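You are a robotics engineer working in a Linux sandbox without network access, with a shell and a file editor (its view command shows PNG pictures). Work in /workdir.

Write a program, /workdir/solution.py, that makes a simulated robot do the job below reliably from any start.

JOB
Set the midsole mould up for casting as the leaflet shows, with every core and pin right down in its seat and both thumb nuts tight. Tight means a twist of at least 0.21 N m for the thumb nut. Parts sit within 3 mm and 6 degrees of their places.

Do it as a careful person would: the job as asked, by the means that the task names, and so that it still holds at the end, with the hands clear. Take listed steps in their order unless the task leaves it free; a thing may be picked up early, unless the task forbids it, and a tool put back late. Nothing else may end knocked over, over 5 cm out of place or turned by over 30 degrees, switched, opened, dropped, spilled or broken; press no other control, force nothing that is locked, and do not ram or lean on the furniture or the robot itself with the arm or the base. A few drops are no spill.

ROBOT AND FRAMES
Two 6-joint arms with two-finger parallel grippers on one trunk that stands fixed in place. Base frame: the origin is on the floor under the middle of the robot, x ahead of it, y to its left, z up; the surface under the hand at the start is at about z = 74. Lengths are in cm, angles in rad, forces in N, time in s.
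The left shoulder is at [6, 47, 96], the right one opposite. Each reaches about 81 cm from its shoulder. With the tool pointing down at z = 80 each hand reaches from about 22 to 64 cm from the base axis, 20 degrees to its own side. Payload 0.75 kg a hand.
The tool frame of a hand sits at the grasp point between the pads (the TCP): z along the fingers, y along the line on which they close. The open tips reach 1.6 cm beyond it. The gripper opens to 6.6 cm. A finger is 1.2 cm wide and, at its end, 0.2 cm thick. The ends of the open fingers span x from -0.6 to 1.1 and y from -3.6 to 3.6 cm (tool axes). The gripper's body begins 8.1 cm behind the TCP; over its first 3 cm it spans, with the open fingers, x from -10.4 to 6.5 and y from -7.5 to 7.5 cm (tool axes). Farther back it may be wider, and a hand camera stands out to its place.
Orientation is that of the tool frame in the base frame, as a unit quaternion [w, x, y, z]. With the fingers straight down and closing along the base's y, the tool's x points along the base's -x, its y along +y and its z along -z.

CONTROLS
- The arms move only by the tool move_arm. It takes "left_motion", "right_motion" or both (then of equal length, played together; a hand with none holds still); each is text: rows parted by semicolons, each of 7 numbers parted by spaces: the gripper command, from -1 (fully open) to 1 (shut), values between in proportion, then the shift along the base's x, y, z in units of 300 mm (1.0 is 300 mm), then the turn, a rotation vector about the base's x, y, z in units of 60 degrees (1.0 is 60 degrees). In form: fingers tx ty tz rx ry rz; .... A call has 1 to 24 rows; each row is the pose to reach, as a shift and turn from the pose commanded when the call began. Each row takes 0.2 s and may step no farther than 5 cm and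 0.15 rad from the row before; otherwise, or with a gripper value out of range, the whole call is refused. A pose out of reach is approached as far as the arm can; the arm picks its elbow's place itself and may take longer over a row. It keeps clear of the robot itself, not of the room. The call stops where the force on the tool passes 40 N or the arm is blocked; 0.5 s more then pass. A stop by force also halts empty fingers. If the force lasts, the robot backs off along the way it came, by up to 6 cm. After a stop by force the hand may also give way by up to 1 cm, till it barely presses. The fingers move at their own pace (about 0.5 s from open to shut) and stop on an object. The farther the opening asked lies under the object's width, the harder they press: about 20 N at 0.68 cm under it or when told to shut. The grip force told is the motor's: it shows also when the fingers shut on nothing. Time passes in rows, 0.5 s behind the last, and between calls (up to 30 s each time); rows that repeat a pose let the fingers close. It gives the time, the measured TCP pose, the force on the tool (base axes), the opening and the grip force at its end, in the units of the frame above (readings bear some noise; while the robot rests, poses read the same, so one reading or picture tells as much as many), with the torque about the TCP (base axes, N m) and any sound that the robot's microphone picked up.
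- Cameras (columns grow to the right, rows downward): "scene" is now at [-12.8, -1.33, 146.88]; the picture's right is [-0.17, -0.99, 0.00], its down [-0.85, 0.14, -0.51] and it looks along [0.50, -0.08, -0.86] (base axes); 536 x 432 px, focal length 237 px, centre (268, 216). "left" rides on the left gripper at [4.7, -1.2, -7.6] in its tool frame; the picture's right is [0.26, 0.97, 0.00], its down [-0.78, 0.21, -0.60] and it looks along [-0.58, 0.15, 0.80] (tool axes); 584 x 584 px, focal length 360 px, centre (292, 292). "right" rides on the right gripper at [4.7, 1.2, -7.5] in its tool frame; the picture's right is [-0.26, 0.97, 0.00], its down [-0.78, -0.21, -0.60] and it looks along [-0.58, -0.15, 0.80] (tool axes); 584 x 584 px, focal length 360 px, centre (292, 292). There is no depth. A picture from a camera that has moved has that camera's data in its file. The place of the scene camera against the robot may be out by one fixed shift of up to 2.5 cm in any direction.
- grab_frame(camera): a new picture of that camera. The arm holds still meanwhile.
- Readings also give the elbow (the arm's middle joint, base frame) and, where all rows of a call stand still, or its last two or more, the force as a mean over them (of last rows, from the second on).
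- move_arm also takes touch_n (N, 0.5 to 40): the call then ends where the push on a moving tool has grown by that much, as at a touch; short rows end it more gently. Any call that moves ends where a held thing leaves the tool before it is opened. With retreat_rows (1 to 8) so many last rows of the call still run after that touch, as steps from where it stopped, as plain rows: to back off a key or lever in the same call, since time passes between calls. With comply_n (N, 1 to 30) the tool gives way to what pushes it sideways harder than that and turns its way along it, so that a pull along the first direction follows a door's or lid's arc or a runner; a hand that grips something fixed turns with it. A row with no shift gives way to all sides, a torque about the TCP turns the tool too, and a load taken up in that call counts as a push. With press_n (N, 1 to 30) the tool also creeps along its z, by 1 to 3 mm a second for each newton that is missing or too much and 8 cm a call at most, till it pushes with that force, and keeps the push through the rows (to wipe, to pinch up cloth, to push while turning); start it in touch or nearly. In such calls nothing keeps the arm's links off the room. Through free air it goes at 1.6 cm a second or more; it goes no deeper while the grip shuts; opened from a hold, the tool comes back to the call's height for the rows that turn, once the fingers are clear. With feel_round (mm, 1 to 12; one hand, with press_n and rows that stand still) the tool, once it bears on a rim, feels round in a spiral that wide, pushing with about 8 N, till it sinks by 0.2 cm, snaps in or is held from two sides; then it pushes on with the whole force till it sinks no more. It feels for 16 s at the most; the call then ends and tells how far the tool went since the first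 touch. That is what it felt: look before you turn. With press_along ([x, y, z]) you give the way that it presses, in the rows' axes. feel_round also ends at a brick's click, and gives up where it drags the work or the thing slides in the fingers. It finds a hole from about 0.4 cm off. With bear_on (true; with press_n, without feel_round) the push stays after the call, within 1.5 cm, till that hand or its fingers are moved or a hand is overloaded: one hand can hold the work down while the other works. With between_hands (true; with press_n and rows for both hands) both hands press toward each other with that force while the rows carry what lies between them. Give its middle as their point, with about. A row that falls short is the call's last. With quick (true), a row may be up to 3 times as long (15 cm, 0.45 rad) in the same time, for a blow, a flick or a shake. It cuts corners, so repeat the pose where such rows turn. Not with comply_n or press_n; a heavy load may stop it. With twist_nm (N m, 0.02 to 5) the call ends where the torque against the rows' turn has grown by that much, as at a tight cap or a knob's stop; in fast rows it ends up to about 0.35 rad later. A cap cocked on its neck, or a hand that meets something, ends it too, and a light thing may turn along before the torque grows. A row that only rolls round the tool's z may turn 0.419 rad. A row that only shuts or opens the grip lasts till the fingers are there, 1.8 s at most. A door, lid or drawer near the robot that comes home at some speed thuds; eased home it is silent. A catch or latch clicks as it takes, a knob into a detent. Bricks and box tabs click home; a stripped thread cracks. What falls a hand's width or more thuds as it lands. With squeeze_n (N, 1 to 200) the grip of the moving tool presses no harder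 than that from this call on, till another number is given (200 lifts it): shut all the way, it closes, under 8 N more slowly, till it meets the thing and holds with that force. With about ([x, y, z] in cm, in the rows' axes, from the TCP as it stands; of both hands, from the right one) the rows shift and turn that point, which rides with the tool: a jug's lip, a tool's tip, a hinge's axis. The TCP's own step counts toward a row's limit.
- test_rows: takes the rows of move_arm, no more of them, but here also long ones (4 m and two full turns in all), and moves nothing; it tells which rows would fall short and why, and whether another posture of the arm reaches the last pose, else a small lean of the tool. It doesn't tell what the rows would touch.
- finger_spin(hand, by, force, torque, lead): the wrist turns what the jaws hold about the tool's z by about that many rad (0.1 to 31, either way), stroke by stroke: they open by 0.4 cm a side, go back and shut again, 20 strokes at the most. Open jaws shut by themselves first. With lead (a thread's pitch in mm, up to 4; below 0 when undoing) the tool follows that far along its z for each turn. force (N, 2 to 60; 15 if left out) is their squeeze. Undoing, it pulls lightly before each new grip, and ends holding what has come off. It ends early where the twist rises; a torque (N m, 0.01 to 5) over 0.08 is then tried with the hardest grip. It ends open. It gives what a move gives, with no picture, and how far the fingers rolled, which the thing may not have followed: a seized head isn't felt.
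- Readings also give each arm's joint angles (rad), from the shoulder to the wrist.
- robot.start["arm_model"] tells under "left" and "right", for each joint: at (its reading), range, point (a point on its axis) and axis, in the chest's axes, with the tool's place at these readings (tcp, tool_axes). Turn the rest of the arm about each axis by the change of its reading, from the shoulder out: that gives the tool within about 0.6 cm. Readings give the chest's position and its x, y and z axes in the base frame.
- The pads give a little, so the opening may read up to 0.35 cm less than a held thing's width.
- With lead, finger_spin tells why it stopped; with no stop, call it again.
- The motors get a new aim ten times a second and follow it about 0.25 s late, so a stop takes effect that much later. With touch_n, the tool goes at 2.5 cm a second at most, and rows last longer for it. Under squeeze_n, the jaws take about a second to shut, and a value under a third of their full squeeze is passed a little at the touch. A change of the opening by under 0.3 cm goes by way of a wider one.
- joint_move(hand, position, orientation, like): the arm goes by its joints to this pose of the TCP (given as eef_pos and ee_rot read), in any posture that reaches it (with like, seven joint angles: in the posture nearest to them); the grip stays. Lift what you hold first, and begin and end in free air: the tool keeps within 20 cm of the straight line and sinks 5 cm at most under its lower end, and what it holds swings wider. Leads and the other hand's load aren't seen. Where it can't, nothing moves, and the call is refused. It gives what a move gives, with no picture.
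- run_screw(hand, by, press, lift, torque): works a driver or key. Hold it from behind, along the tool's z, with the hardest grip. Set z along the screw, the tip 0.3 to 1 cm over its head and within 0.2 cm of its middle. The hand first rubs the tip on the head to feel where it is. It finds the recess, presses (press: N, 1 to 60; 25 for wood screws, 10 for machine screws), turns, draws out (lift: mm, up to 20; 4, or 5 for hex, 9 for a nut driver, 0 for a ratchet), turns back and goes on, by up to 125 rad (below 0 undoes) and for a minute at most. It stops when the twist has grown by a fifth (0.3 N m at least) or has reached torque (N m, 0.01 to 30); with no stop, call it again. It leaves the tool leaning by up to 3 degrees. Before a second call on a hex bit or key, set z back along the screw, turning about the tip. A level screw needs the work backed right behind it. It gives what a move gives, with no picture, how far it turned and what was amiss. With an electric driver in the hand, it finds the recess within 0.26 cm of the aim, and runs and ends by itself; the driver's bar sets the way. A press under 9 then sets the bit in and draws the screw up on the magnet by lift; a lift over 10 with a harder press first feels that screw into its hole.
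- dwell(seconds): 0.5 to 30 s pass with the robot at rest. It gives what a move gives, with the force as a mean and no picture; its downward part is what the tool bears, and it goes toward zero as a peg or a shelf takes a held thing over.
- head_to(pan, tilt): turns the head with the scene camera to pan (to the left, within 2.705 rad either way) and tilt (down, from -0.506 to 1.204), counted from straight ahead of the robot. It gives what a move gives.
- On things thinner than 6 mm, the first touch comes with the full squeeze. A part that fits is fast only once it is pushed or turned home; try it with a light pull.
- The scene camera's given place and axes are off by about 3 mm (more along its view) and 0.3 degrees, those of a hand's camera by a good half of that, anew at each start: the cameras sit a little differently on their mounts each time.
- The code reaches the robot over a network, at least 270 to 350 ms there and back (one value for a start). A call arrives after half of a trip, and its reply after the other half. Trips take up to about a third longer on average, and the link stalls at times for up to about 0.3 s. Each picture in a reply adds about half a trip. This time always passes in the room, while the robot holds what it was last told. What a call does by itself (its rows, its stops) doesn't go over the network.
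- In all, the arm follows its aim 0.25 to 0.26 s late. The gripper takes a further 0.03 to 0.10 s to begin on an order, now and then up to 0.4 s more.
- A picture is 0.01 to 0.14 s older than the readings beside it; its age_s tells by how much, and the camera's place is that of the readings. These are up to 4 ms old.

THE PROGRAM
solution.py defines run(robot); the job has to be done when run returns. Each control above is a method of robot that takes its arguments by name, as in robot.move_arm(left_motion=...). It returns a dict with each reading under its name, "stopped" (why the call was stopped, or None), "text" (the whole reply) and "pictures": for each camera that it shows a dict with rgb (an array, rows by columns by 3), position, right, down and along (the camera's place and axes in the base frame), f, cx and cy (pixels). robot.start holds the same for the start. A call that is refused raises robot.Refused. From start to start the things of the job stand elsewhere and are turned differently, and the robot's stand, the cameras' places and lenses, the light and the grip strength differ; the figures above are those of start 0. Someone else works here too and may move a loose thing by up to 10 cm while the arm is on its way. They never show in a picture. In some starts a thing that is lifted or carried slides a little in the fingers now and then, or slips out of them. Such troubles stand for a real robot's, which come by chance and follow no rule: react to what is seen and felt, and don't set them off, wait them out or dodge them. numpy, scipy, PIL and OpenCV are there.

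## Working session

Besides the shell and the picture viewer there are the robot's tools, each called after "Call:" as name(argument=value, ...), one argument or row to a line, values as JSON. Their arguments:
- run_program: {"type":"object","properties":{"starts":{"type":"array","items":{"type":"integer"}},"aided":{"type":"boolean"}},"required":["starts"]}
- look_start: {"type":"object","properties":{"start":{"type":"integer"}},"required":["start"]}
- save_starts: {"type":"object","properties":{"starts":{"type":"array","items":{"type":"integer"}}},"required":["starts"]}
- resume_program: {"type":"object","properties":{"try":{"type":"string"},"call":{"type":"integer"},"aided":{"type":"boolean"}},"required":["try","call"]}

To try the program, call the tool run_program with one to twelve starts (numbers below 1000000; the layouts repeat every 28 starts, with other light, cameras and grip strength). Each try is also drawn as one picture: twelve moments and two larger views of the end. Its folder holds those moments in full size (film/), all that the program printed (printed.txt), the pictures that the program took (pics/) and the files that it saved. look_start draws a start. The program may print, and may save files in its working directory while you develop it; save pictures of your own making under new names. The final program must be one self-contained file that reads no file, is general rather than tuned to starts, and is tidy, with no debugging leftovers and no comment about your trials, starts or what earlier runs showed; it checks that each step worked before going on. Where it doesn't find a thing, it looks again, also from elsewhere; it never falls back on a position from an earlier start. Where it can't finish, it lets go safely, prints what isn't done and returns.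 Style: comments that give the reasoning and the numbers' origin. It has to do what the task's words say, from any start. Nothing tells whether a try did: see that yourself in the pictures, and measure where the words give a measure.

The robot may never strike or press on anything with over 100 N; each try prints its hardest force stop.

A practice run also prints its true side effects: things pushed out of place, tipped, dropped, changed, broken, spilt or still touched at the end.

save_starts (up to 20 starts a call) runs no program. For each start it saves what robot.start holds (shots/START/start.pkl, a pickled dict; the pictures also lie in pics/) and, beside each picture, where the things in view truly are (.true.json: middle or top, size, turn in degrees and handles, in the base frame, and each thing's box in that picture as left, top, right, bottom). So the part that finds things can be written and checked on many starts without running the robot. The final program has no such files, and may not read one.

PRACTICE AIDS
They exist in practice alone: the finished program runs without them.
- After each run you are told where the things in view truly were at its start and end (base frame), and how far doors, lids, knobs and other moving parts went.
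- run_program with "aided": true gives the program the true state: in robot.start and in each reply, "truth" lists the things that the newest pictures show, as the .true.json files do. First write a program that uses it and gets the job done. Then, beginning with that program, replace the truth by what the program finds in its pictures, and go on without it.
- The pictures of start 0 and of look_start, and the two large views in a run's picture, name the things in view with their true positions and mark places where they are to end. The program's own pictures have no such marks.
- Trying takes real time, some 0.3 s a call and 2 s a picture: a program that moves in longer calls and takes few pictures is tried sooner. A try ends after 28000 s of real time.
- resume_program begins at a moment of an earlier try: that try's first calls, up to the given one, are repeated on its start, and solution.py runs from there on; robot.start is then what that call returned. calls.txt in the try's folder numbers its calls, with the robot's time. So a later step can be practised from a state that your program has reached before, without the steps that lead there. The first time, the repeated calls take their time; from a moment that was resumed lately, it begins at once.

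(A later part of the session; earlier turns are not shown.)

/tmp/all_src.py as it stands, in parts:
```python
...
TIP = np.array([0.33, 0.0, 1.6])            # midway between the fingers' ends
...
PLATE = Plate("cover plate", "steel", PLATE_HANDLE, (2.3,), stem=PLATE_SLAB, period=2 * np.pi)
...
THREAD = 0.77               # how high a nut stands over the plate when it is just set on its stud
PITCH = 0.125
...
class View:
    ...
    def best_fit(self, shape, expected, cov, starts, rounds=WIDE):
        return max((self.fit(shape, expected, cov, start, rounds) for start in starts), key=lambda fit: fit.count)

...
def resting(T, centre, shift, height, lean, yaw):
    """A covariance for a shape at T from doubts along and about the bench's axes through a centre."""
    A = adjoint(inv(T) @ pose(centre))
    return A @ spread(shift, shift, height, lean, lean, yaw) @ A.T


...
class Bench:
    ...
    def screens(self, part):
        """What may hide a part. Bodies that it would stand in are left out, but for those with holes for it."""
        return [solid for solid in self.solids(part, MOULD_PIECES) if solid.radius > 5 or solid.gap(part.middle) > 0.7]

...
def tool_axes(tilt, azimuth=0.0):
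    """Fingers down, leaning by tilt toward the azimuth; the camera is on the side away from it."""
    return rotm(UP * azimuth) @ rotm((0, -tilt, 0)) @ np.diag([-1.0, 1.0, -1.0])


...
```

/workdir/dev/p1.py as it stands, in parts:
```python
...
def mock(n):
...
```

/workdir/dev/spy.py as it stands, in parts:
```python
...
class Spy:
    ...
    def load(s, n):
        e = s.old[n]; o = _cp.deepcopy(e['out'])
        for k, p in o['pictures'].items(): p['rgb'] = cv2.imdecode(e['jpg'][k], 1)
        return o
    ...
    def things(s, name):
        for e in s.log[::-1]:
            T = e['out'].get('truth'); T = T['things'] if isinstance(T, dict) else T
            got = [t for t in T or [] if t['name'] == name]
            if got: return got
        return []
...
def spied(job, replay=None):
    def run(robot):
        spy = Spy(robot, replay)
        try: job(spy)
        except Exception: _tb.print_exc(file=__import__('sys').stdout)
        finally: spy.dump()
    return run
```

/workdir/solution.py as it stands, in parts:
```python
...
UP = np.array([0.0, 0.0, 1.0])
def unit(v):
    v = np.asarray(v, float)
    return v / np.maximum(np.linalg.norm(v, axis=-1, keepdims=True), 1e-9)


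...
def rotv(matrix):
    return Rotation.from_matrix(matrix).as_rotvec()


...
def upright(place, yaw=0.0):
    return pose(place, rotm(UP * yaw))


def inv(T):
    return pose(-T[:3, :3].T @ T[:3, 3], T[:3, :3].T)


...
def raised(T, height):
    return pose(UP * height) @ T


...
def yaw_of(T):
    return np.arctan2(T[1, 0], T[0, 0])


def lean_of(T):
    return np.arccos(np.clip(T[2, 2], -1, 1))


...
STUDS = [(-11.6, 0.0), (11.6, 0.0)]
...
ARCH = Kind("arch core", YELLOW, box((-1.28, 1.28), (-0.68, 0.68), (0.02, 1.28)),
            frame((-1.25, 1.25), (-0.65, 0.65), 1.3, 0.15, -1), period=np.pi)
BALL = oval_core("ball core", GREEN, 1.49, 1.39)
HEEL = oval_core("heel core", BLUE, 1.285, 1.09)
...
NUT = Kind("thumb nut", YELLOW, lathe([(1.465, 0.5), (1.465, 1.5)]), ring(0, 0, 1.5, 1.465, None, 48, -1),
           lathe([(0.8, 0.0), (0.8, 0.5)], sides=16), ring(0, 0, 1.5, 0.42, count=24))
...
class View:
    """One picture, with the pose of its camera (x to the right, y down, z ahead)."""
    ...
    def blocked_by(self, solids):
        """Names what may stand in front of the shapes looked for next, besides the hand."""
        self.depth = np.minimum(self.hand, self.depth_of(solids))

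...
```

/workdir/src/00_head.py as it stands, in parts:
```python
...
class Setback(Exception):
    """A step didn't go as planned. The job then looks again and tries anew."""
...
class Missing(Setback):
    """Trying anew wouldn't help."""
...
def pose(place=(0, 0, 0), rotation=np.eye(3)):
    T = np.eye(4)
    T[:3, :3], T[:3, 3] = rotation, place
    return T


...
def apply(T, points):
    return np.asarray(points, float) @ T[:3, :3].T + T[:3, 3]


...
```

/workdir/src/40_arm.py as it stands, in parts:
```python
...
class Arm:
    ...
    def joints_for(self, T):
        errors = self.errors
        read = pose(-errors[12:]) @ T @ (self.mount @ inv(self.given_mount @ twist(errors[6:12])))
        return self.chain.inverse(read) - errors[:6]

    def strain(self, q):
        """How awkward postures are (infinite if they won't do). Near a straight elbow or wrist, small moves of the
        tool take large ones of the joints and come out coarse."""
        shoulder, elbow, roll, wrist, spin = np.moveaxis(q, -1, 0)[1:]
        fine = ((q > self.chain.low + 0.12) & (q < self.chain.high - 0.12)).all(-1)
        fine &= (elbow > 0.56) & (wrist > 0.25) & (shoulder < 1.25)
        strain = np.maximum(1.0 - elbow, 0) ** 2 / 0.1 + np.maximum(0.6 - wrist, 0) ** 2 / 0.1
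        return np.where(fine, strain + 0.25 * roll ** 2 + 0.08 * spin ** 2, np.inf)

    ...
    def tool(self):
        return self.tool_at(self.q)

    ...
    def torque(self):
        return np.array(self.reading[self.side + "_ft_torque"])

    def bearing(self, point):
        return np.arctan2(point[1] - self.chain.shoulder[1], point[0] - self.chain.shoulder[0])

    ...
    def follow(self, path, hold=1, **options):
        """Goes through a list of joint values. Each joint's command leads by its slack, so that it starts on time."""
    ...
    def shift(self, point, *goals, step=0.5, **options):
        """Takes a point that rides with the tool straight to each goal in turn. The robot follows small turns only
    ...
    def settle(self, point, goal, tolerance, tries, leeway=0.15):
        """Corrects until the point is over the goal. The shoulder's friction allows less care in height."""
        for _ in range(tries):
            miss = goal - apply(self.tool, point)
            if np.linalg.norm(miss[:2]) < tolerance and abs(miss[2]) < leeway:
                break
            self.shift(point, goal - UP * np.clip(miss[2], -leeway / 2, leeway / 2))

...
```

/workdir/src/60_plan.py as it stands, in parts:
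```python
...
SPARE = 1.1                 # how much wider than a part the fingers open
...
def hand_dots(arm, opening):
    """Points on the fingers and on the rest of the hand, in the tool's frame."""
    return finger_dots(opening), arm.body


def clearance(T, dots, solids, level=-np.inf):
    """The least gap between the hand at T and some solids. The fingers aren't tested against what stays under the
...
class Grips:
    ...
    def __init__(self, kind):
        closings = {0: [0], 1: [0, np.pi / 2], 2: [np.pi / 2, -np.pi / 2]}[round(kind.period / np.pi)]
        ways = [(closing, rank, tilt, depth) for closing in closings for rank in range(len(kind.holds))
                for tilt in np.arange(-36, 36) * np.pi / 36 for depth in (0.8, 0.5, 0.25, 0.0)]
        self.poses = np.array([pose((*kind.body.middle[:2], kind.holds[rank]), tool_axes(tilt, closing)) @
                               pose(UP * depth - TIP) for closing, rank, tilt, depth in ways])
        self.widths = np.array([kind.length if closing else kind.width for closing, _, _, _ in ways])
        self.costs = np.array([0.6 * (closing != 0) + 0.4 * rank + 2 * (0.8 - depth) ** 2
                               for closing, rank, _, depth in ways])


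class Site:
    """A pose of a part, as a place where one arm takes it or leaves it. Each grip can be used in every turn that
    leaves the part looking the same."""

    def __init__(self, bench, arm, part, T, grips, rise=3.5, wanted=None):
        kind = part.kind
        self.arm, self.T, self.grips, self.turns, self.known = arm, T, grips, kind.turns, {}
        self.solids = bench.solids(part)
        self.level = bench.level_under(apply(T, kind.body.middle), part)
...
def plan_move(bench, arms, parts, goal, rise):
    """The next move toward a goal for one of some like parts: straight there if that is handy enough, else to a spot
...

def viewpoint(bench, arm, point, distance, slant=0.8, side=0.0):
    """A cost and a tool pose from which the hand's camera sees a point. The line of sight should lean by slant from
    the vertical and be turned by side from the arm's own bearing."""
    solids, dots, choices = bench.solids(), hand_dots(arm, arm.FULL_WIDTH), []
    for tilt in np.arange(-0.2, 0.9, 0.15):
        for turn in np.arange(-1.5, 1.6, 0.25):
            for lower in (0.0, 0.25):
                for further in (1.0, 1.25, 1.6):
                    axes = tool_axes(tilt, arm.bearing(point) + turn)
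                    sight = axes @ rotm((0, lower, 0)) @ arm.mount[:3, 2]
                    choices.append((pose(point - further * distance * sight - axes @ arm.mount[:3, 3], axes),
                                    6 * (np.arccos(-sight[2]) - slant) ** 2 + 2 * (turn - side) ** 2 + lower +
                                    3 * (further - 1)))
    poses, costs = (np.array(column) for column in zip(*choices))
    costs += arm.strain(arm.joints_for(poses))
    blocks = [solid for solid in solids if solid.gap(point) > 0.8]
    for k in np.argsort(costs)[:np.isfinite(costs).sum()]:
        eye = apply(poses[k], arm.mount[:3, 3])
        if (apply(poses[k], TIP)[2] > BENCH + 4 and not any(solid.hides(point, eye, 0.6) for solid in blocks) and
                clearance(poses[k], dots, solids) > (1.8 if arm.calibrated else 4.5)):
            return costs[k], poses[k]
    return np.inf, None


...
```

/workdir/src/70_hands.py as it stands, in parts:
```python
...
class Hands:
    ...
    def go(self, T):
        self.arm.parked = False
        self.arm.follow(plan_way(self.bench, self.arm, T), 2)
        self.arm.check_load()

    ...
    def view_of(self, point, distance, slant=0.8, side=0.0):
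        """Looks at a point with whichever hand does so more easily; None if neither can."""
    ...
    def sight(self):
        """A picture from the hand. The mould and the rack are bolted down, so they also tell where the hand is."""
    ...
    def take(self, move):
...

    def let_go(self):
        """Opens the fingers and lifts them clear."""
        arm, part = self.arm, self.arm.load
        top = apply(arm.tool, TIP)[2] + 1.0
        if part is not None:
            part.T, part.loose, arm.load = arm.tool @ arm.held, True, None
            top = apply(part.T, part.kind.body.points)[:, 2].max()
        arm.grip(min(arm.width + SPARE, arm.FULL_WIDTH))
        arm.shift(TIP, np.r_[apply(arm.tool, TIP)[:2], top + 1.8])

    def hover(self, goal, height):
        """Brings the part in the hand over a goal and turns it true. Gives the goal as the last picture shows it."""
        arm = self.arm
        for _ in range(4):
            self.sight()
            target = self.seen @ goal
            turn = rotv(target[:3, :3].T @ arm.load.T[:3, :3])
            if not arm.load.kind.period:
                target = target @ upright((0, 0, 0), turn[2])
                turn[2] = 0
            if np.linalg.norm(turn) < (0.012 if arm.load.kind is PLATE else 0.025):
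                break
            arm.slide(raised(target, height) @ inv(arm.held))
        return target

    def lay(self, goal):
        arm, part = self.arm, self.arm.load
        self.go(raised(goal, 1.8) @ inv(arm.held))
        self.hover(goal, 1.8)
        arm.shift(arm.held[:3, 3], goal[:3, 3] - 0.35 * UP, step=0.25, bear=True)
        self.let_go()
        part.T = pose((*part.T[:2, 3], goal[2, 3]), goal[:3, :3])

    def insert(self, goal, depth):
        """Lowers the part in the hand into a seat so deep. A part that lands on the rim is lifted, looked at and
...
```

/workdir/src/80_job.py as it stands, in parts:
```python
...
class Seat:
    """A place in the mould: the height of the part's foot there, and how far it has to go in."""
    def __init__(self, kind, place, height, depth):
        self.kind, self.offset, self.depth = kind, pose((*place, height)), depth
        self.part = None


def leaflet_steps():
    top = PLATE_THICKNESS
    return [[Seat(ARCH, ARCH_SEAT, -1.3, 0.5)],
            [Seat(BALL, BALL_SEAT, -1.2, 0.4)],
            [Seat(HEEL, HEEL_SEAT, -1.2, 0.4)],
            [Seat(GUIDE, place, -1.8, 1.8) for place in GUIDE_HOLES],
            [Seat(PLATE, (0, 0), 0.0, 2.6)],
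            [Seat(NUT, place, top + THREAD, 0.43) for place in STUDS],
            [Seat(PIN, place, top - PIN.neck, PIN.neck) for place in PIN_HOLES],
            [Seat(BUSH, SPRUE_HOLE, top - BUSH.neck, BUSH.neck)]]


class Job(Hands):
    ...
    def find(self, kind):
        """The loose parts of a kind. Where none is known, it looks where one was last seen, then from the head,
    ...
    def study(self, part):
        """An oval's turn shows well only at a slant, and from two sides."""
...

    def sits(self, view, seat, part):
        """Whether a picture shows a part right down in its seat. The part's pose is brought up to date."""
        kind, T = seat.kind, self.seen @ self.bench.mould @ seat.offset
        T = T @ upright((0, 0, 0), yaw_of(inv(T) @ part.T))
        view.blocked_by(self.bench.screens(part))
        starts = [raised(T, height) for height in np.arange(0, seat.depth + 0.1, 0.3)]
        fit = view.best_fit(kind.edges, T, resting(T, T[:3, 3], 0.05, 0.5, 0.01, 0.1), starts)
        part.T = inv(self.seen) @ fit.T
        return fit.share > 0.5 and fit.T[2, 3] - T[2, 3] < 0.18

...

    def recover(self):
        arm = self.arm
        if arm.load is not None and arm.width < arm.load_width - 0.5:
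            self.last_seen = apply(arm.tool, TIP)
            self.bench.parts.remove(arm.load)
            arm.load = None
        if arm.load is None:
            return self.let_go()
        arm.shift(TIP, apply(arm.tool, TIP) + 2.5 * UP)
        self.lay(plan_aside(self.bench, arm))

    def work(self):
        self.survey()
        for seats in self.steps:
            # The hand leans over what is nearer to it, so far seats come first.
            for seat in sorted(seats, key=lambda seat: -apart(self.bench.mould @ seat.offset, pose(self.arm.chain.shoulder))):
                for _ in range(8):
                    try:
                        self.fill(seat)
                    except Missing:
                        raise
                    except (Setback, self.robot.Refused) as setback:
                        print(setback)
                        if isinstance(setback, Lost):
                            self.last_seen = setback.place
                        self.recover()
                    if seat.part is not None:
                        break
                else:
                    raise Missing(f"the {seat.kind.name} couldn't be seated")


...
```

```bash
cd /workdir; cat > dev/p2.py <<'E'
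import sys; sys.argv=sys.argv[:1]
exec(open('/workdir/dev/p1.py').read())
job=mock(11); B=job.bench; a=job.arms[0]; print(a.chain.lengths,a.chain.crook,a.chain.low,a.chain.high)
p=apply(B.mould,(-5.2,0,0.2))
for az in (0,0.4,0.8,1.57):
  for t in (0.5,0.7,0.9,1.05):
    T=pose(p,tool_axes(t,az))@pose(-TIP); q=a.joints_for(T); print(az,t,q,a.strain(q))
E
python3 dev/p2.py
```

```text
[30.586 30.004 19.981] 0.19602060353234846 [-3.054 -1.815  0.035 -3.054 -1.833 -3.054] [3.054 1.222 3.107 3.054 2.199 3.054]
0 0.5 [0.816   nan   nan   nan   nan   nan] inf
0 0.7 [ 0.86   1.22   0.552 -0.633  0.971  1.12 ] inf
0 0.9 [ 0.901  1.15   0.801 -0.997  0.819  1.478] inf
0 1.05 [ 0.926  1.154  0.89  -1.283  0.808  1.751] inf
0.4 0.5 [ 0.762  1.198  0.517 -0.208  0.965  0.44 ] inf
0.4 0.7 [ 0.784  1.031  0.938 -0.471  0.561  0.708] 0.14952565949769775
0.4 0.9 [ 0.806  0.983  1.151 -1.142  0.347  1.379] 1.117937777051261
0.4 1.05 [ 0.82   0.988  1.247 -1.839  0.376  2.077] 1.694373676960815
0.8 0.5 [ 0.695  1.152  0.609  0.065  0.884 -0.133] inf
0.8 0.7 [ 0.689  0.999  1.002  0.166  0.449 -0.235] 0.239945559786115
0.8 0.9 [ 0.682  0.952  1.217  0.882  0.12  -0.952] inf
0.8 1.05 [ 0.678  0.957  1.317  2.604  0.208 -2.674] inf
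1.57 0.5 [0.59  nan  nan  nan  nan  nan] inf
1.57 0.7 [0.541   nan   nan   nan   nan   nan] inf
1.57 0.9 [ 0.497  1.299  0.496  0.921  1.044 -1.437] inf
1.57 1.05 [ 0.47   1.288  0.609  1.151  1.01  -1.647] inf
```

```bash
cd /workdir; df -h . | tail -1; du -sh runs; ls runs/019_start20 runs/019_start20/pics | head -40; head -5 runs/019_start20/calls.txt; ls -la runs/019_start20/log.pkl
```

```text
/dev/vda        252G  2.2G   79G   3% /
656M	runs
runs/019_start20:
calls.txt
film
film.png
log.pkl
pics
printed.txt
solution.py

runs/019_start20/pics:
081_left.json
081_left.png
093_left.json
093_left.png
117_left.json
117_left.png
140_left.json
140_left.png
162_left.json
162_left.png
183_left.json
183_left.png
205_left.json
205_left.png
226_left.json
226_left.png
247_left.json
247_left.png
261_left.json
261_left.png
269_left.json
269_left.png
276_left.json
276_left.png
279_left.json
279_left.png
1 4.4 s move_arm
2 6.5 s move_arm
3 9.1 s move_arm
4 9.4 s grab_frame
5 13.0 s move_arm
-rw-r--r-- 1 agent agent 14986198 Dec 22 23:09 runs/019_start20/log.pkl
```

```bash
cd /workdir; python3 - <<'E'
p='src/60_plan.py'; s=open(p).read()
a=s.index('        closings = '); b=s.index('class Site:')
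s=s[:a]+'''        # The fingers close across the part's length, turned by one of these angles. An oval is so nearly round that
        # friction holds it at any angle.
        closings = {ARCH: [0, np.pi / 2], PLATE: [np.pi / 2, -np.pi / 2]}.get(
            kind, np.arange(-3, 5) * np.pi / 8 if kind.period else [0])
        ways = [(closing, rank, tilt, depth) for closing in closings for rank in range(len(kind.holds))
                for tilt in np.arange(-36, 36) * np.pi / 36 for depth in (0.8, 0.5, 0.25, 0.0)]
        self.poses = np.array([pose((*kind.body.middle[:2], kind.holds[rank]), tool_axes(tilt, closing)) @
                               pose(UP * depth - TIP) for closing, rank, tilt, depth in ways])
        self.widths = np.ptp(kind.body.points @ self.poses[:, :3, 1].T, axis=0)
        self.costs = np.array([0.6 * abs(np.sin(closing)) + abs(np.sin(2 * closing)) + 0.4 * rank + 2 * (0.8 - depth) ** 2
                               for closing, rank, _, depth in ways])


'''+s[b:]
s=s.replace('''def viewpoint(''','''def swung(T, centre, turns):
    """The poses that T takes when it is turned about the vertical through a centre."""
    return np.array([upright(centre, turn) @ pose(-centre) @ T for turn in turns])


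def plan_stroke(bench, arm, nut, centre, opening):
    """The tool's pose at the beginning of a clockwise stroke on a nut that is down, and the stroke's angle. The nut
    has eight flats, so a stroke is a whole number of eighths."""
    dots, solids, choices = hand_dots(arm, opening), bench.solids(nut), []
    for eighths in (4, 3, 2):
        span = eighths * np.pi / 4
        for tilt in np.arange(0, 1.0, 0.1):
            for middle in arm.bearing(centre) + np.arange(-1.2, 1.21, 0.15):
                # The fingers' ends stay 0.45 over the plate and reach a little past the stud.
                T = pose(centre + UP * (0.55 + 0.25 * np.sin(tilt) + 0.35 * np.cos(tilt)),
                         tool_axes(tilt, middle + span / 2)) @ pose(0.35 * UP - TIP)
                poses = swung(T, centre, np.linspace(0.1, -span - 0.1, 9))
                strain = arm.strain(arm.joints_for(np.array([poses, raised(poses, THREAD + 0.3)])))
                choices.append((strain.max() + 3 * tilt ** 2 + 0.4 * (4 - eighths), T, span, poses))
    for cost, T, span, poses in sorted(choices, key=lambda choice: choice[0]):
        if cost < np.inf and min(clearance(P, dots, solids, centre[2]) for P in poses) > 0.45:
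            return T, span
    raise Missing("there is no room to turn the thumb nut")


def viewpoint(''')
open(p,'w').write(s)

p='src/40_arm.py'; s=open(p).read()
s=s.replace('''        fine = ((q > self.chain.low + 0.12) & (q < self.chain.high - 0.12)).all(-1)
        fine &= (elbow > 0.56) & (wrist > 0.25) & (shoulder < 1.25)
        strain = np.maximum(1.0 - elbow, 0) ** 2 / 0.1 + np.maximum(0.6 - wrist, 0) ** 2 / 0.1
''','''        room = np.minimum(q - self.chain.low, self.chain.high - q).min(-1)
        fine = (room > 0.05) & (elbow > 0.56) & (wrist > 0.25)
        strain = (np.maximum(1.0 - elbow, 0) ** 2 + np.maximum(0.6 - wrist, 0) ** 2) / 0.1
        strain += np.maximum(0.15 - room, 0) ** 2 / 0.005
''')
s=s.replace("shoulder, elbow, roll, wrist, spin = np.moveaxis(q, -1, 0)[1:]","elbow, roll, wrist, spin = np.moveaxis(q, -1, 0)[2:]")
open(p,'w').write(s)

p='src/80_job.py'; s=open(p).read()
s=s.replace("[Seat(NUT, place, top + THREAD, 0.43) for place in STUDS]","[Seat(NUT, place, top, 1.2) for place in STUDS]")
s=s.replace("        self.part = None\n","        self.part, self.done = None, False\n")
a=s.index('    def sits(self'); b=s.index('    def recover(')
s=s[:a]+'''    def height_in(self, view, seat):
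        """How high a picture shows a seat's part to stand over its place; None if it doesn't show it there."""
        part, T = seat.part, self.seen @ self.bench.mould @ seat.offset
        T = T @ upright((0, 0, 0), yaw_of(inv(T) @ part.T))
        view.blocked_by(self.bench.screens(part))
        starts = [raised(T, height) for height in np.arange(0, seat.depth + 0.1, 0.3)]
        cov = resting(T, T[:3, 3], 0.05, 0.5, 0.01, part.yaw_doubt)
        fit = view.best_fit(part.kind.edges, T, cov, starts)
        if fit.share < 0.5:
            return None
        part.T = inv(self.seen) @ fit.T
        return fit.T[2, 3] - T[2, 3]

    def bring(self, seat):
        """Takes a part to its seat, or one stage on the way there."""
        bench, kind = self.bench, seat.kind
        parts = self.find(kind)
        if kind in (BALL, HEEL):
            self.study(parts[0])
        move = plan_move(bench, self.arms, parts, bench.mould @ seat.offset, seat.depth + 1.4)
        if move is None:
            raise Missing(f"the {kind.name} can't be gripped where it lies")
        arm, part, goal = move.arm, move.part, move.goal
        part.failures += 1
        self.take(move)
        part.failures -= 1
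        if not move.final:
            return self.lay(goal)
        if kind is PLATE:
            # The plate will hide the mould, so the hand takes its bearings short of it.
            self.go(raised(pose(-10 * unit(arm.tool[:3, 0] * (-1, -1, 0))) @ goal, 5.0) @ inv(arm.held))
            self.sight()
        if kind is NUT:
            self.start_thread(goal, seat.depth)
        else:
            self.insert(goal, seat.depth)
        self.let_go()
        part.loose, seat.part, self.last_seen = False, part, None
        if kind is PLATE:
            self.landmark = PLATE.edges

    def fill(self, seat):
        if seat.part is None:
            self.bring(seat)
        if seat.part is not None:
            if seat.kind is NUT:
                self.tighten(seat)
            self.confirm(seat)
            seat.done = True

    def confirm(self, seat):
        part = seat.part
        height = self.height_in(self.sight(), seat)
        if height is None or height > 0.18:
            view = self.view_of(part.middle, 13, 0.9, 0.5)
            height = None if view is None else self.height_in(view, seat)
        if height is None or height > 0.18:
            part.loose, seat.part = True, None
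            raise Setback(f"the {part.kind.name} isn't down in its seat")

    # ---- the thumb nuts

    def start_thread(self, goal, depth):
        """Sets the nut on its stud and gives it a first turn, bearing down so that the thread takes."""
        arm, centre = self.arm, goal[:3, 3]
        goals = swung(raised(goal, THREAD), centre, np.arange(0, 0.9, 0.1))
        strains = arm.strain(arm.joints_for(goals @ inv(arm.held)))
        self.insert(goals[np.cumprod(strains <= strains[0] + 0.7).sum() - 1], depth - THREAD)
        path = arm.joints_for(swung(raised(arm.tool, -0.4), apply(arm.tool, arm.held[:3, 3]), -np.arange(0, 1.7, 0.1)))
        count = max(1, np.cumprod(arm.strain(path) < 3).sum())
        arm.follow(path[:count], bear=True)

    def tighten(self, seat):
        """Runs the nut down stroke by stroke, and then turns it on until the fingers ride up on its corners."""
        arm, nut, centre = self.arm, seat.part, apply(self.bench.mould, seat.offset[:3, 3])
        # The hand strays by up to 0.6 on its way back round the nut.
        opening = NUT.width + 1.7
        first, span = plan_stroke(self.bench, arm, nut, centre, opening)
        turns, pad = np.linspace(0, -span, int(span / 0.11) + 1), TIP - 0.35 * UP
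        arm.opening = opening
        self.go(raised(first, THREAD + 2.0))
        height, turned, look_at = THREAD, 0.0, 0.0
        # A little over six turns take a nut down.
        while turned < 3 * 2 * np.pi * THREAD / PITCH:
            if turned >= look_at:
                height = self.height_in(self.sight(), seat)
                if height is None:
                    nut.loose, seat.part = True, None
                    raise Setback("the thumb nut has come off its stud")
                height, look_at = np.clip(height, 0, THREAD), turned + 2 * np.pi
                poses = self.seen @ swung(first, centre, turns)
            grip = apply(raised(poses[0], height), pad)
            arm.settle(pad, grip, 0.12, 3, 0.2)
            arm.grip(0)
            if not -0.45 < arm.width - NUT.width < 0.2:
                raise Setback("the fingers didn't close on the thumb nut")
            stroke = raised(poses, height - 0.25 * (height > THREAD - 0.2))
            if height < 0.15 and look_at == np.inf:
                if self.wrench(stroke):
                    return self.let_go(nut)
            else:
                arm.follow(arm.joints_for(stroke), bear=True, twist_nm=0.25)
                if arm.reading["stopped"]:
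                    look_at = np.inf if height < 0.15 else 0.0
            done = np.argmin([np.linalg.norm(rotv(T[:3, :3].T @ arm.tool[:3, :3])) for T in stroke])
            turned += max(-turns[done], 0.5)
            height = max(0, height + turns[done] * PITCH / (2 * np.pi))
            arm.grip(opening)
            arm.follow(arm.joints_for(raised(poses[done::-1], height + 0.1)))
        raise Missing("the thumb nut doesn't come tight")

    def wrench(self, stroke):
        """Turns in small steps; tells whether the nut withstood the grip. Prising the fingers open on its corners
        takes over 0.35 N m; the wrist's own friction reads as about 0.1 N m."""
        arm, least = self.arm, np.inf
        for q in arm.joints_for(stroke[1:]):
            least = min(least, arm.width)
            arm.follow([q], 2, bear=True)
            if arm.width > least + 0.09 and arm.torque[2] > 0.33:
                return True
        return False

'''+s[b:]
s=s.replace("if seat.part is not None:\n                        break","if seat.done:\n                        break")
open(p,'w').write(s)

p='src/70_hands.py'; s=open(p).read()
a=s.index('    def let_go('); b=s.index('    def hover(')
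s=s[:a]+'''    def let_go(self, part=None):
        """Opens the fingers and lifts them clear of the part that they were on."""
        arm = self.arm
        if arm.load is not None:
            part, arm.load = arm.load, None
            part.T, part.loose = arm.tool @ arm.held, True
        top = apply(arm.tool, TIP)[2] + 1.0 if part is None else apply(part.T, part.kind.body.points)[:, 2].max()
        arm.grip(max(arm.opening, min(arm.width + SPARE, arm.FULL_WIDTH)) if arm.opening < arm.width else arm.opening)
        arm.shift(TIP, np.r_[apply(arm.tool, TIP)[:2], top + 1.8])

'''+s[b:]
s=s.replace("arm.grip(max(arm.opening, min(arm.width + SPARE, arm.FULL_WIDTH)) if arm.opening < arm.width else arm.opening)","arm.grip(arm.opening or min(arm.width + SPARE, arm.FULL_WIDTH))")
open(p,'w').write(s)
E
cat > dev/dbg.py <<'E'
# ---- development only: tracing
import time as _time
_T = []; _S = {}
def _tr(*a):
    r = _S['robot']; _T.append('%4d %5.0f ' % (r.n, r.log[-1]['out'].get('t', 0)) + ' '.join(str(x) for x in a))
    if _S.get('echo'): print(_T[-1])
def _true(kind, p):
    ts = _S['robot'].things(kind.name)
    if not ts: return ''
    t = min(ts, key=lambda t: np.linalg.norm(np.array(t['centre']) - p)); return 'TRUE %s y%d t%d' % (t['centre'], t['yaw'], t['tilt'])
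def _wrap(cls, name, after=None, before=None):
    old = getattr(cls, name)
    def new(self, *a, **k):
        ctx = before(self, *a, **k) if before else None
        try: out = old(self, *a, **k)
        except Setback as e:
            if not hasattr(e, 'told'): e.told = 1; _tr('SETBACK in', name, ':', str(e)[:150])
            raise
        if after: after(self, out, ctx, *a, **k)
        return out
    setattr(cls, name, new)
def _mm(v): return np.round(np.array(v) * 10, 1)
def _desc(arm, T): return 'tilt%.2f az%.2f st%.1f' % (-np.arcsin(T[2, 0]), np.arctan2(-T[0, 1], T[1, 1]), arm.strain(arm.joints_for(T)))
def _keep(view, what, T):
    _S['robot'].log[view.n].setdefault('fits', []).append((what, inv(view.camera) @ T)); _S['robot'].log[view.n]['depth'] = view.hand.astype(np.float16)
_fit = View.fit
def _fit2(self, shape, *a, **k):
    f = _fit(self, shape, *a, **k); f.shape = shape; self.fits = getattr(self, 'fits', []) + [f]; return f
View.fit = _fit2
def _best(view, shape, since=0):
    fs = [f for f in getattr(view, 'fits', [])[since:] if f.shape == shape]
    f = max(fs, key=lambda f: f.count) if fs else None
    return '%.2f/%d' % (f.share, f.count) if f else '-'
def _looked(s, v, c): v.n = _S['robot'].n
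_wrap(Arm, 'look', _looked)
_wrap(Arm, 'learn', lambda s, o, c, view, fit, real, *a: (_tr('   learn', s.side[0], 'rack' if a else 'mould', '%.2f/%d' % (fit.share, fit.count), 'innov', _mm(c), 'rest', _mm((fit.T - real)[:3, 3])),
      _keep(view, 'rack' if a else 'mould' if fit.shape is mould_edges else 'cover plate', fit.T)), lambda s, view, fit, real, *a: (fit.T - real)[:3, 3])
_wrap(Arm, 'measure_mount', lambda s, o, c, v: _tr('   mount', s.mounted, _mm((s.mount - s.given_mount)[:3, 3])))
_wrap(Arm, 'settle', lambda s, o, c, point, goal, *a: _tr('   settle', _mm(c[1] - goal), '->', _mm(apply(s.tool, point) - goal), _S['robot'].n - c[0], 'F', s.force), lambda s, point, *a: (_S['robot'].n, apply(s.tool, point)))
_wrap(Arm, 'shift', lambda s, o, c, point, *goals, **k: k.get('bear') and _tr('   push', _mm(apply(s.tool, point) - goals[-1]), 'goal z %.2f' % goals[-1][2], 'F', s.force, 'w', s.width, _true(s.load.kind, apply(s.tool, point)) if s.load else ''))
_wrap(Arm, 'grip', lambda s, o, c, w: w == 0 and _tr('   shut', s.width, s.reading[s.side + '_gripper_force']))
_wrap(Arm, 'send')
_wrap(Arm, 'follow', lambda s, o, c, *a, **k: k.get('bear') and _tr('   turn', 'w', s.width, 'T', s.torque, 'F', s.force, (s.reading['stopped'] or '')[:20], _true(NUT, apply(s.tool, TIP))))
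_wrap(Bench, 'measure', lambda s, o, c, view, part, *a: (_tr('   measure', part.kind.name, o, _best(view, part.kind.edges), 'moved', _mm((part.T - c)[:3, 3]), 'at', part.T[:3, 3].round(1), 'yaw %.1f+-%.1f' % (np.degrees(yaw_of(part.T)), np.degrees(part.yaw_doubt)), _true(part.kind, part.middle)), _keep(view, part.kind.name, part.T)), lambda s, view, part, *a: part.T)
def _noticed(s, o, c, view):
    for p in c:
        if p not in s.parts: _tr('   gone', p.kind.name, p.T[:3, 3].round(1))
    for p in s.parts:
        if p not in c:
            _tr('   new', p.kind.name, p.T[:3, 3].round(1), 'yaw %.0f lean %.0f' % (np.degrees(yaw_of(p.T)), np.degrees(lean_of(p.T))), '' if p.vague else _true(p.kind, p.middle))
            if not p.vague: _keep(view, p.kind.name, p.T)
_wrap(Bench, 'notice', _noticed, lambda s, view: list(s.parts))
_wrap(Bench, 'lay_out', lambda s, o, c, v: _tr('layout', o, *[(T[:3, 3].round(1), round(np.degrees(yaw_of(T)), 1)) for T in (s.mould, s.rack, s.leaflet) if T is not None]))
_wrap(Hands, 'see_load', lambda s, o, c, view: (_tr('   load', _best(view, s.arm.load.kind.edges), 'SLID' if s.arm.gripped is not c else '', 'vs grip', _mm((s.arm.held - c)[:3, 3]), 'lean %.1f yaw %.1f' % (np.degrees(lean_of(s.arm.load.T)), np.degrees(yaw_of(s.arm.load.T))), _true(s.arm.load.kind, s.arm.load.middle)), _keep(view, s.arm.load.kind.name, s.arm.load.T)), lambda s, v: s.arm.gripped)
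_wrap(Hands, 'take', None, lambda s, m: _tr('TAKE', m.part.kind.name, m.arm.side, 'cost %.1f' % m.cost, _desc(m.arm, m.part.T @ m.take_turn @ m.grip), '|', _desc(m.arm, m.goal @ m.grip), 'tip', apply(m.grip, TIP).round(1), '' if m.final else 'RELAY %s' % m.goal[:2, 3].round()))
_wrap(Hands, 'insert', lambda s, o, c, g, d: _tr(' inserted'), lambda s, g, d: _tr(' insert at', (inv(s.bench.mould) @ g)[:3, 3].round(1)))
_wrap(Hands, 'view_of', None, lambda s, p, *a: _tr(' view of', np.round(p, 1), a))
_wrap(Job, 'height_in', lambda s, o, c, view, seat: (_tr('   height', seat.kind.name, None if o is None else round(o * 10, 1), _best(view, seat.kind.edges, c), 'yaw %.1f' % np.degrees(yaw_of(inv(s.bench.mould) @ seat.part.T)), _true(seat.kind, seat.part.middle)), _keep(view, seat.kind.name, s.seen @ seat.part.T)), lambda s, view, seat: len(getattr(view, 'fits', [])))
for _n in ('lay', 'overview', 'calibrate', 'recover', 'tighten', 'wrench', 'sweep', 'confirm', 'find', 'study', 'survey'):
    _wrap(Job, _n, None, (lambda n: lambda s, *a: _tr(' ' + n) if n not in ('find', 'study', 'confirm', 'sweep') else None)(_n))
_run = run
def _job(robot):
    _S['robot'] = robot; t = _time.process_time()
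    try: _run(robot)
    finally:
        open('trace.txt', 'w').write('\n'.join(_T) + '\n'); print('calls', robot.n, 'cpu %.0f' % (_time.process_time() - t), 'setbacks', sum('SETBACK' in l for l in _T))
run = spied(_job, REPLAY if 'REPLAY' in globals() else None)
E
cat > dev/build.py <<'E'
"""build.py [dbg [RUN N]]: concatenates src/*.py (+ dev extras) into solution.py"""
import glob,sys
src=''.join(open(f).read() for f in sorted(glob.glob('/workdir/src/*.py')))
if sys.argv[1:]:
    src+='\n\n'+open('/workdir/dev/spy.py').read()
    if sys.argv[2:]: src+='\nREPLAY=(%r,%s)\n'%(sys.argv[2],sys.argv[3])
    for f in sys.argv[1].split(','): src+='\n'+open('/workdir/dev/'+f+'.py').read()
open('/workdir/solution.py','w').write(src)
compile(src,'solution.py','exec'); print(len(src.splitlines()),'lines')
E
python3 dev/p1.py 11 2>&1 | head -6; python3 dev/build.py dbg; python3 -m pyflakes solution.py 2>/dev/null | head
```

```text
start 11 [58.5 -7.  77.8]
  arch core    -1.4 -0.2 r cost 8.6 | tilt-0.52 az 0.47 st 0.0 | tilt-0.52 az 3.14 st 1.4 tip [0.  0.  1.1]  0.2s
  ball core     2.9  0.0 r cost 2.1 | tilt 0.52 az 2.72 st 0.6 | tilt 0.52 az-0.00 st 0.1 tip [0.  0.2 1.1]  0.3s
  heel core    -5.2  0.0 r cost 3.2 | tilt 0.61 az-1.24 st 0.5 | tilt 0.61 az 0.79 st 0.3 tip [ 0.2 -0.2  1.1]  0.6s
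  guide pin    -7.8  3.9 r cost 4.7 | tilt 0.87 az 1.77 st 0.5 | tilt 0.87 az 0.79 st 1.7 tip [0.2 0.  3.1]  0.9s
  guide pin    -7.8 -3.9 r cost 1.0 | tilt 0.61 az 0.79 st 0.4 | tilt 0.61 az 0.79 st 0.0 tip [0.5 0.  2.6]  0.6s
2134 lines
```

Call:
run_program(
  starts=[0,20],
  aided=true,
)

```text
start 0: the program ran to its end; ended at 367 s after 170 calls; force stops 2, the hardest at 40 N; side effects: md cover is still touched; picture: runs/021_start0/film.png
truly, at the start (base frame, cm): core pin middle [46.8, -28.4, 76.0], turned -90.0 degrees; core pin middle [46.8, -32.2, 76.0], turned -90.0 degrees; core pin middle [51.2, -32.2, 76.0], turned -90.0 degrees; core pin middle [46.8, -36.0, 76.0], turned -90.0 degrees; core pin middle [51.2, -36.0, 76.0], turned -90.0 degrees; sprue bush middle [40.3, -30.7, 75.1], turned -110.0 degrees; guide pin middle [51.2, -39.8, 77.0], turned -90.0 degrees; guide pin middle [46.8, -43.6, 77.0], turned -90.0 degrees; guide pin middle [51.2, -43.6, 77.0], turned -90.0 degrees; heel core middle [32.1, -17.2, 75.1], turned -75.0 degrees; ball core middle [29.8, -25.6, 75.1], turned 146.0 degrees; arch core middle [33.1, -33.8, 74.6], turned -19.0 degrees; cover plate middle [34.4, 0.7, 75.6], turned -92.0 degrees; thumb nut middle [42.1, 20.4, 74.7], turned 68.0 degrees; thumb nut middle [54.2, 16.9, 74.7], turned 123.0 degrees
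truly, at the end (base frame, cm): sprue bush middle [40.3, -30.7, 75.1], turned -110.0 degrees; heel core middle [48.5, -1.9, 77.5], turned -91.0 degrees; ball core middle [48.5, -10.0, 77.5], turned 89.0 degrees; cover plate middle [26.6, -46.0, 98.3], turned -90.0 degrees; thumb nut middle [42.1, 20.4, 74.7], turned 68.0 degrees; thumb nut middle [54.2, 16.9, 74.7], turned 123.0 degrees; right outsole middle [52.5, 66.5, 75.5], turned -93.0 degrees
stopped in row 8 (right hand): the force on the tool passed its limit at 40 N (the readings are from after the stop); the commanded pose is now the measured one
Not done: stopped in row 7 (right hand): the force on the tool passed its limit at 40 N (the readings are from after the stop); the commanded pose is now the measured one
calls 170 cpu 33 setbacks 2

start 20: the program ran to its end; ended at 1181 s after 526 calls; force stops 0; side effects: none; picture: runs/021_start20/film.png
truly, at the start (base frame, cm): core pin middle [46.2, -28.4, 76.0], turned -90.0 degrees; core pin middle [41.8, -32.2, 76.0], turned -90.0 degrees; core pin middle [41.8, -36.0, 76.0], turned -90.0 degrees; sprue bush middle [41.7, -50.7, 75.1], turned -112.0 degrees; guide pin middle [41.8, -43.6, 77.0], turned -90.0 degrees; guide pin middle [46.2, -43.6, 77.0], turned -90.0 degrees; heel core middle [30.5, -27.5, 75.1], turned -63.0 degrees; ball core middle [29.2, -33.3, 75.1], turned -169.0 degrees; arch core middle [33.6, -38.4, 74.6], turned -91.0 degrees; cover plate middle [29.2, -0.3, 75.6], turned -86.0 degrees; thumb nut middle [49.8, 15.8, 74.7], turned 45.0 degrees; thumb nut middle [55.6, 15.4, 74.7], turned 91.0 degrees; leaflet middle [65.6, -10.0, 87.3], turned -96.0 degrees
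truly, at the end (base frame, cm): core pin middle [39.5, -24.0, 74.6], turned 43.0 degrees; core pin middle [46.2, -28.4, 76.0], turned -90.0 degrees; core pin middle [41.8, -32.2, 76.0], turned -90.0 degrees; core pin middle [46.2, -32.2, 76.0], turned -90.0 degrees; core pin middle [41.8, -36.0, 76.0], turned -90.0 degrees; core pin middle [46.2, -36.0, 76.0], turned -90.0 degrees; sprue bush middle [41.7, -50.7, 75.1], turned -112.0 degrees; guide pin middle [39.6, -15.1, 78.2], turned -11.0 degrees; ball core middle [43.5, -9.9, 77.5], turned -88.0 degrees; cover plate middle [43.6, -6.9, 79.4], turned -90.0 degrees; thumb nut middle [43.5, 4.6, 79.3], turned -30.0 degrees; thumb nut middle [44.5, -17.8, 79.8], turned -5.0 degrees; right outsole middle [47.5, 66.5, 75.5], turned -93.0 degrees
the ball core isn't where it was
the ball core isn't where it was
the thumb nut has come off its stud
the thumb nut isn't where it was
no free way
no free way
no free way
no free way
no free way
Not done: the thumb nut couldn't be seated
calls 526 cpu 74 setbacks 9
```

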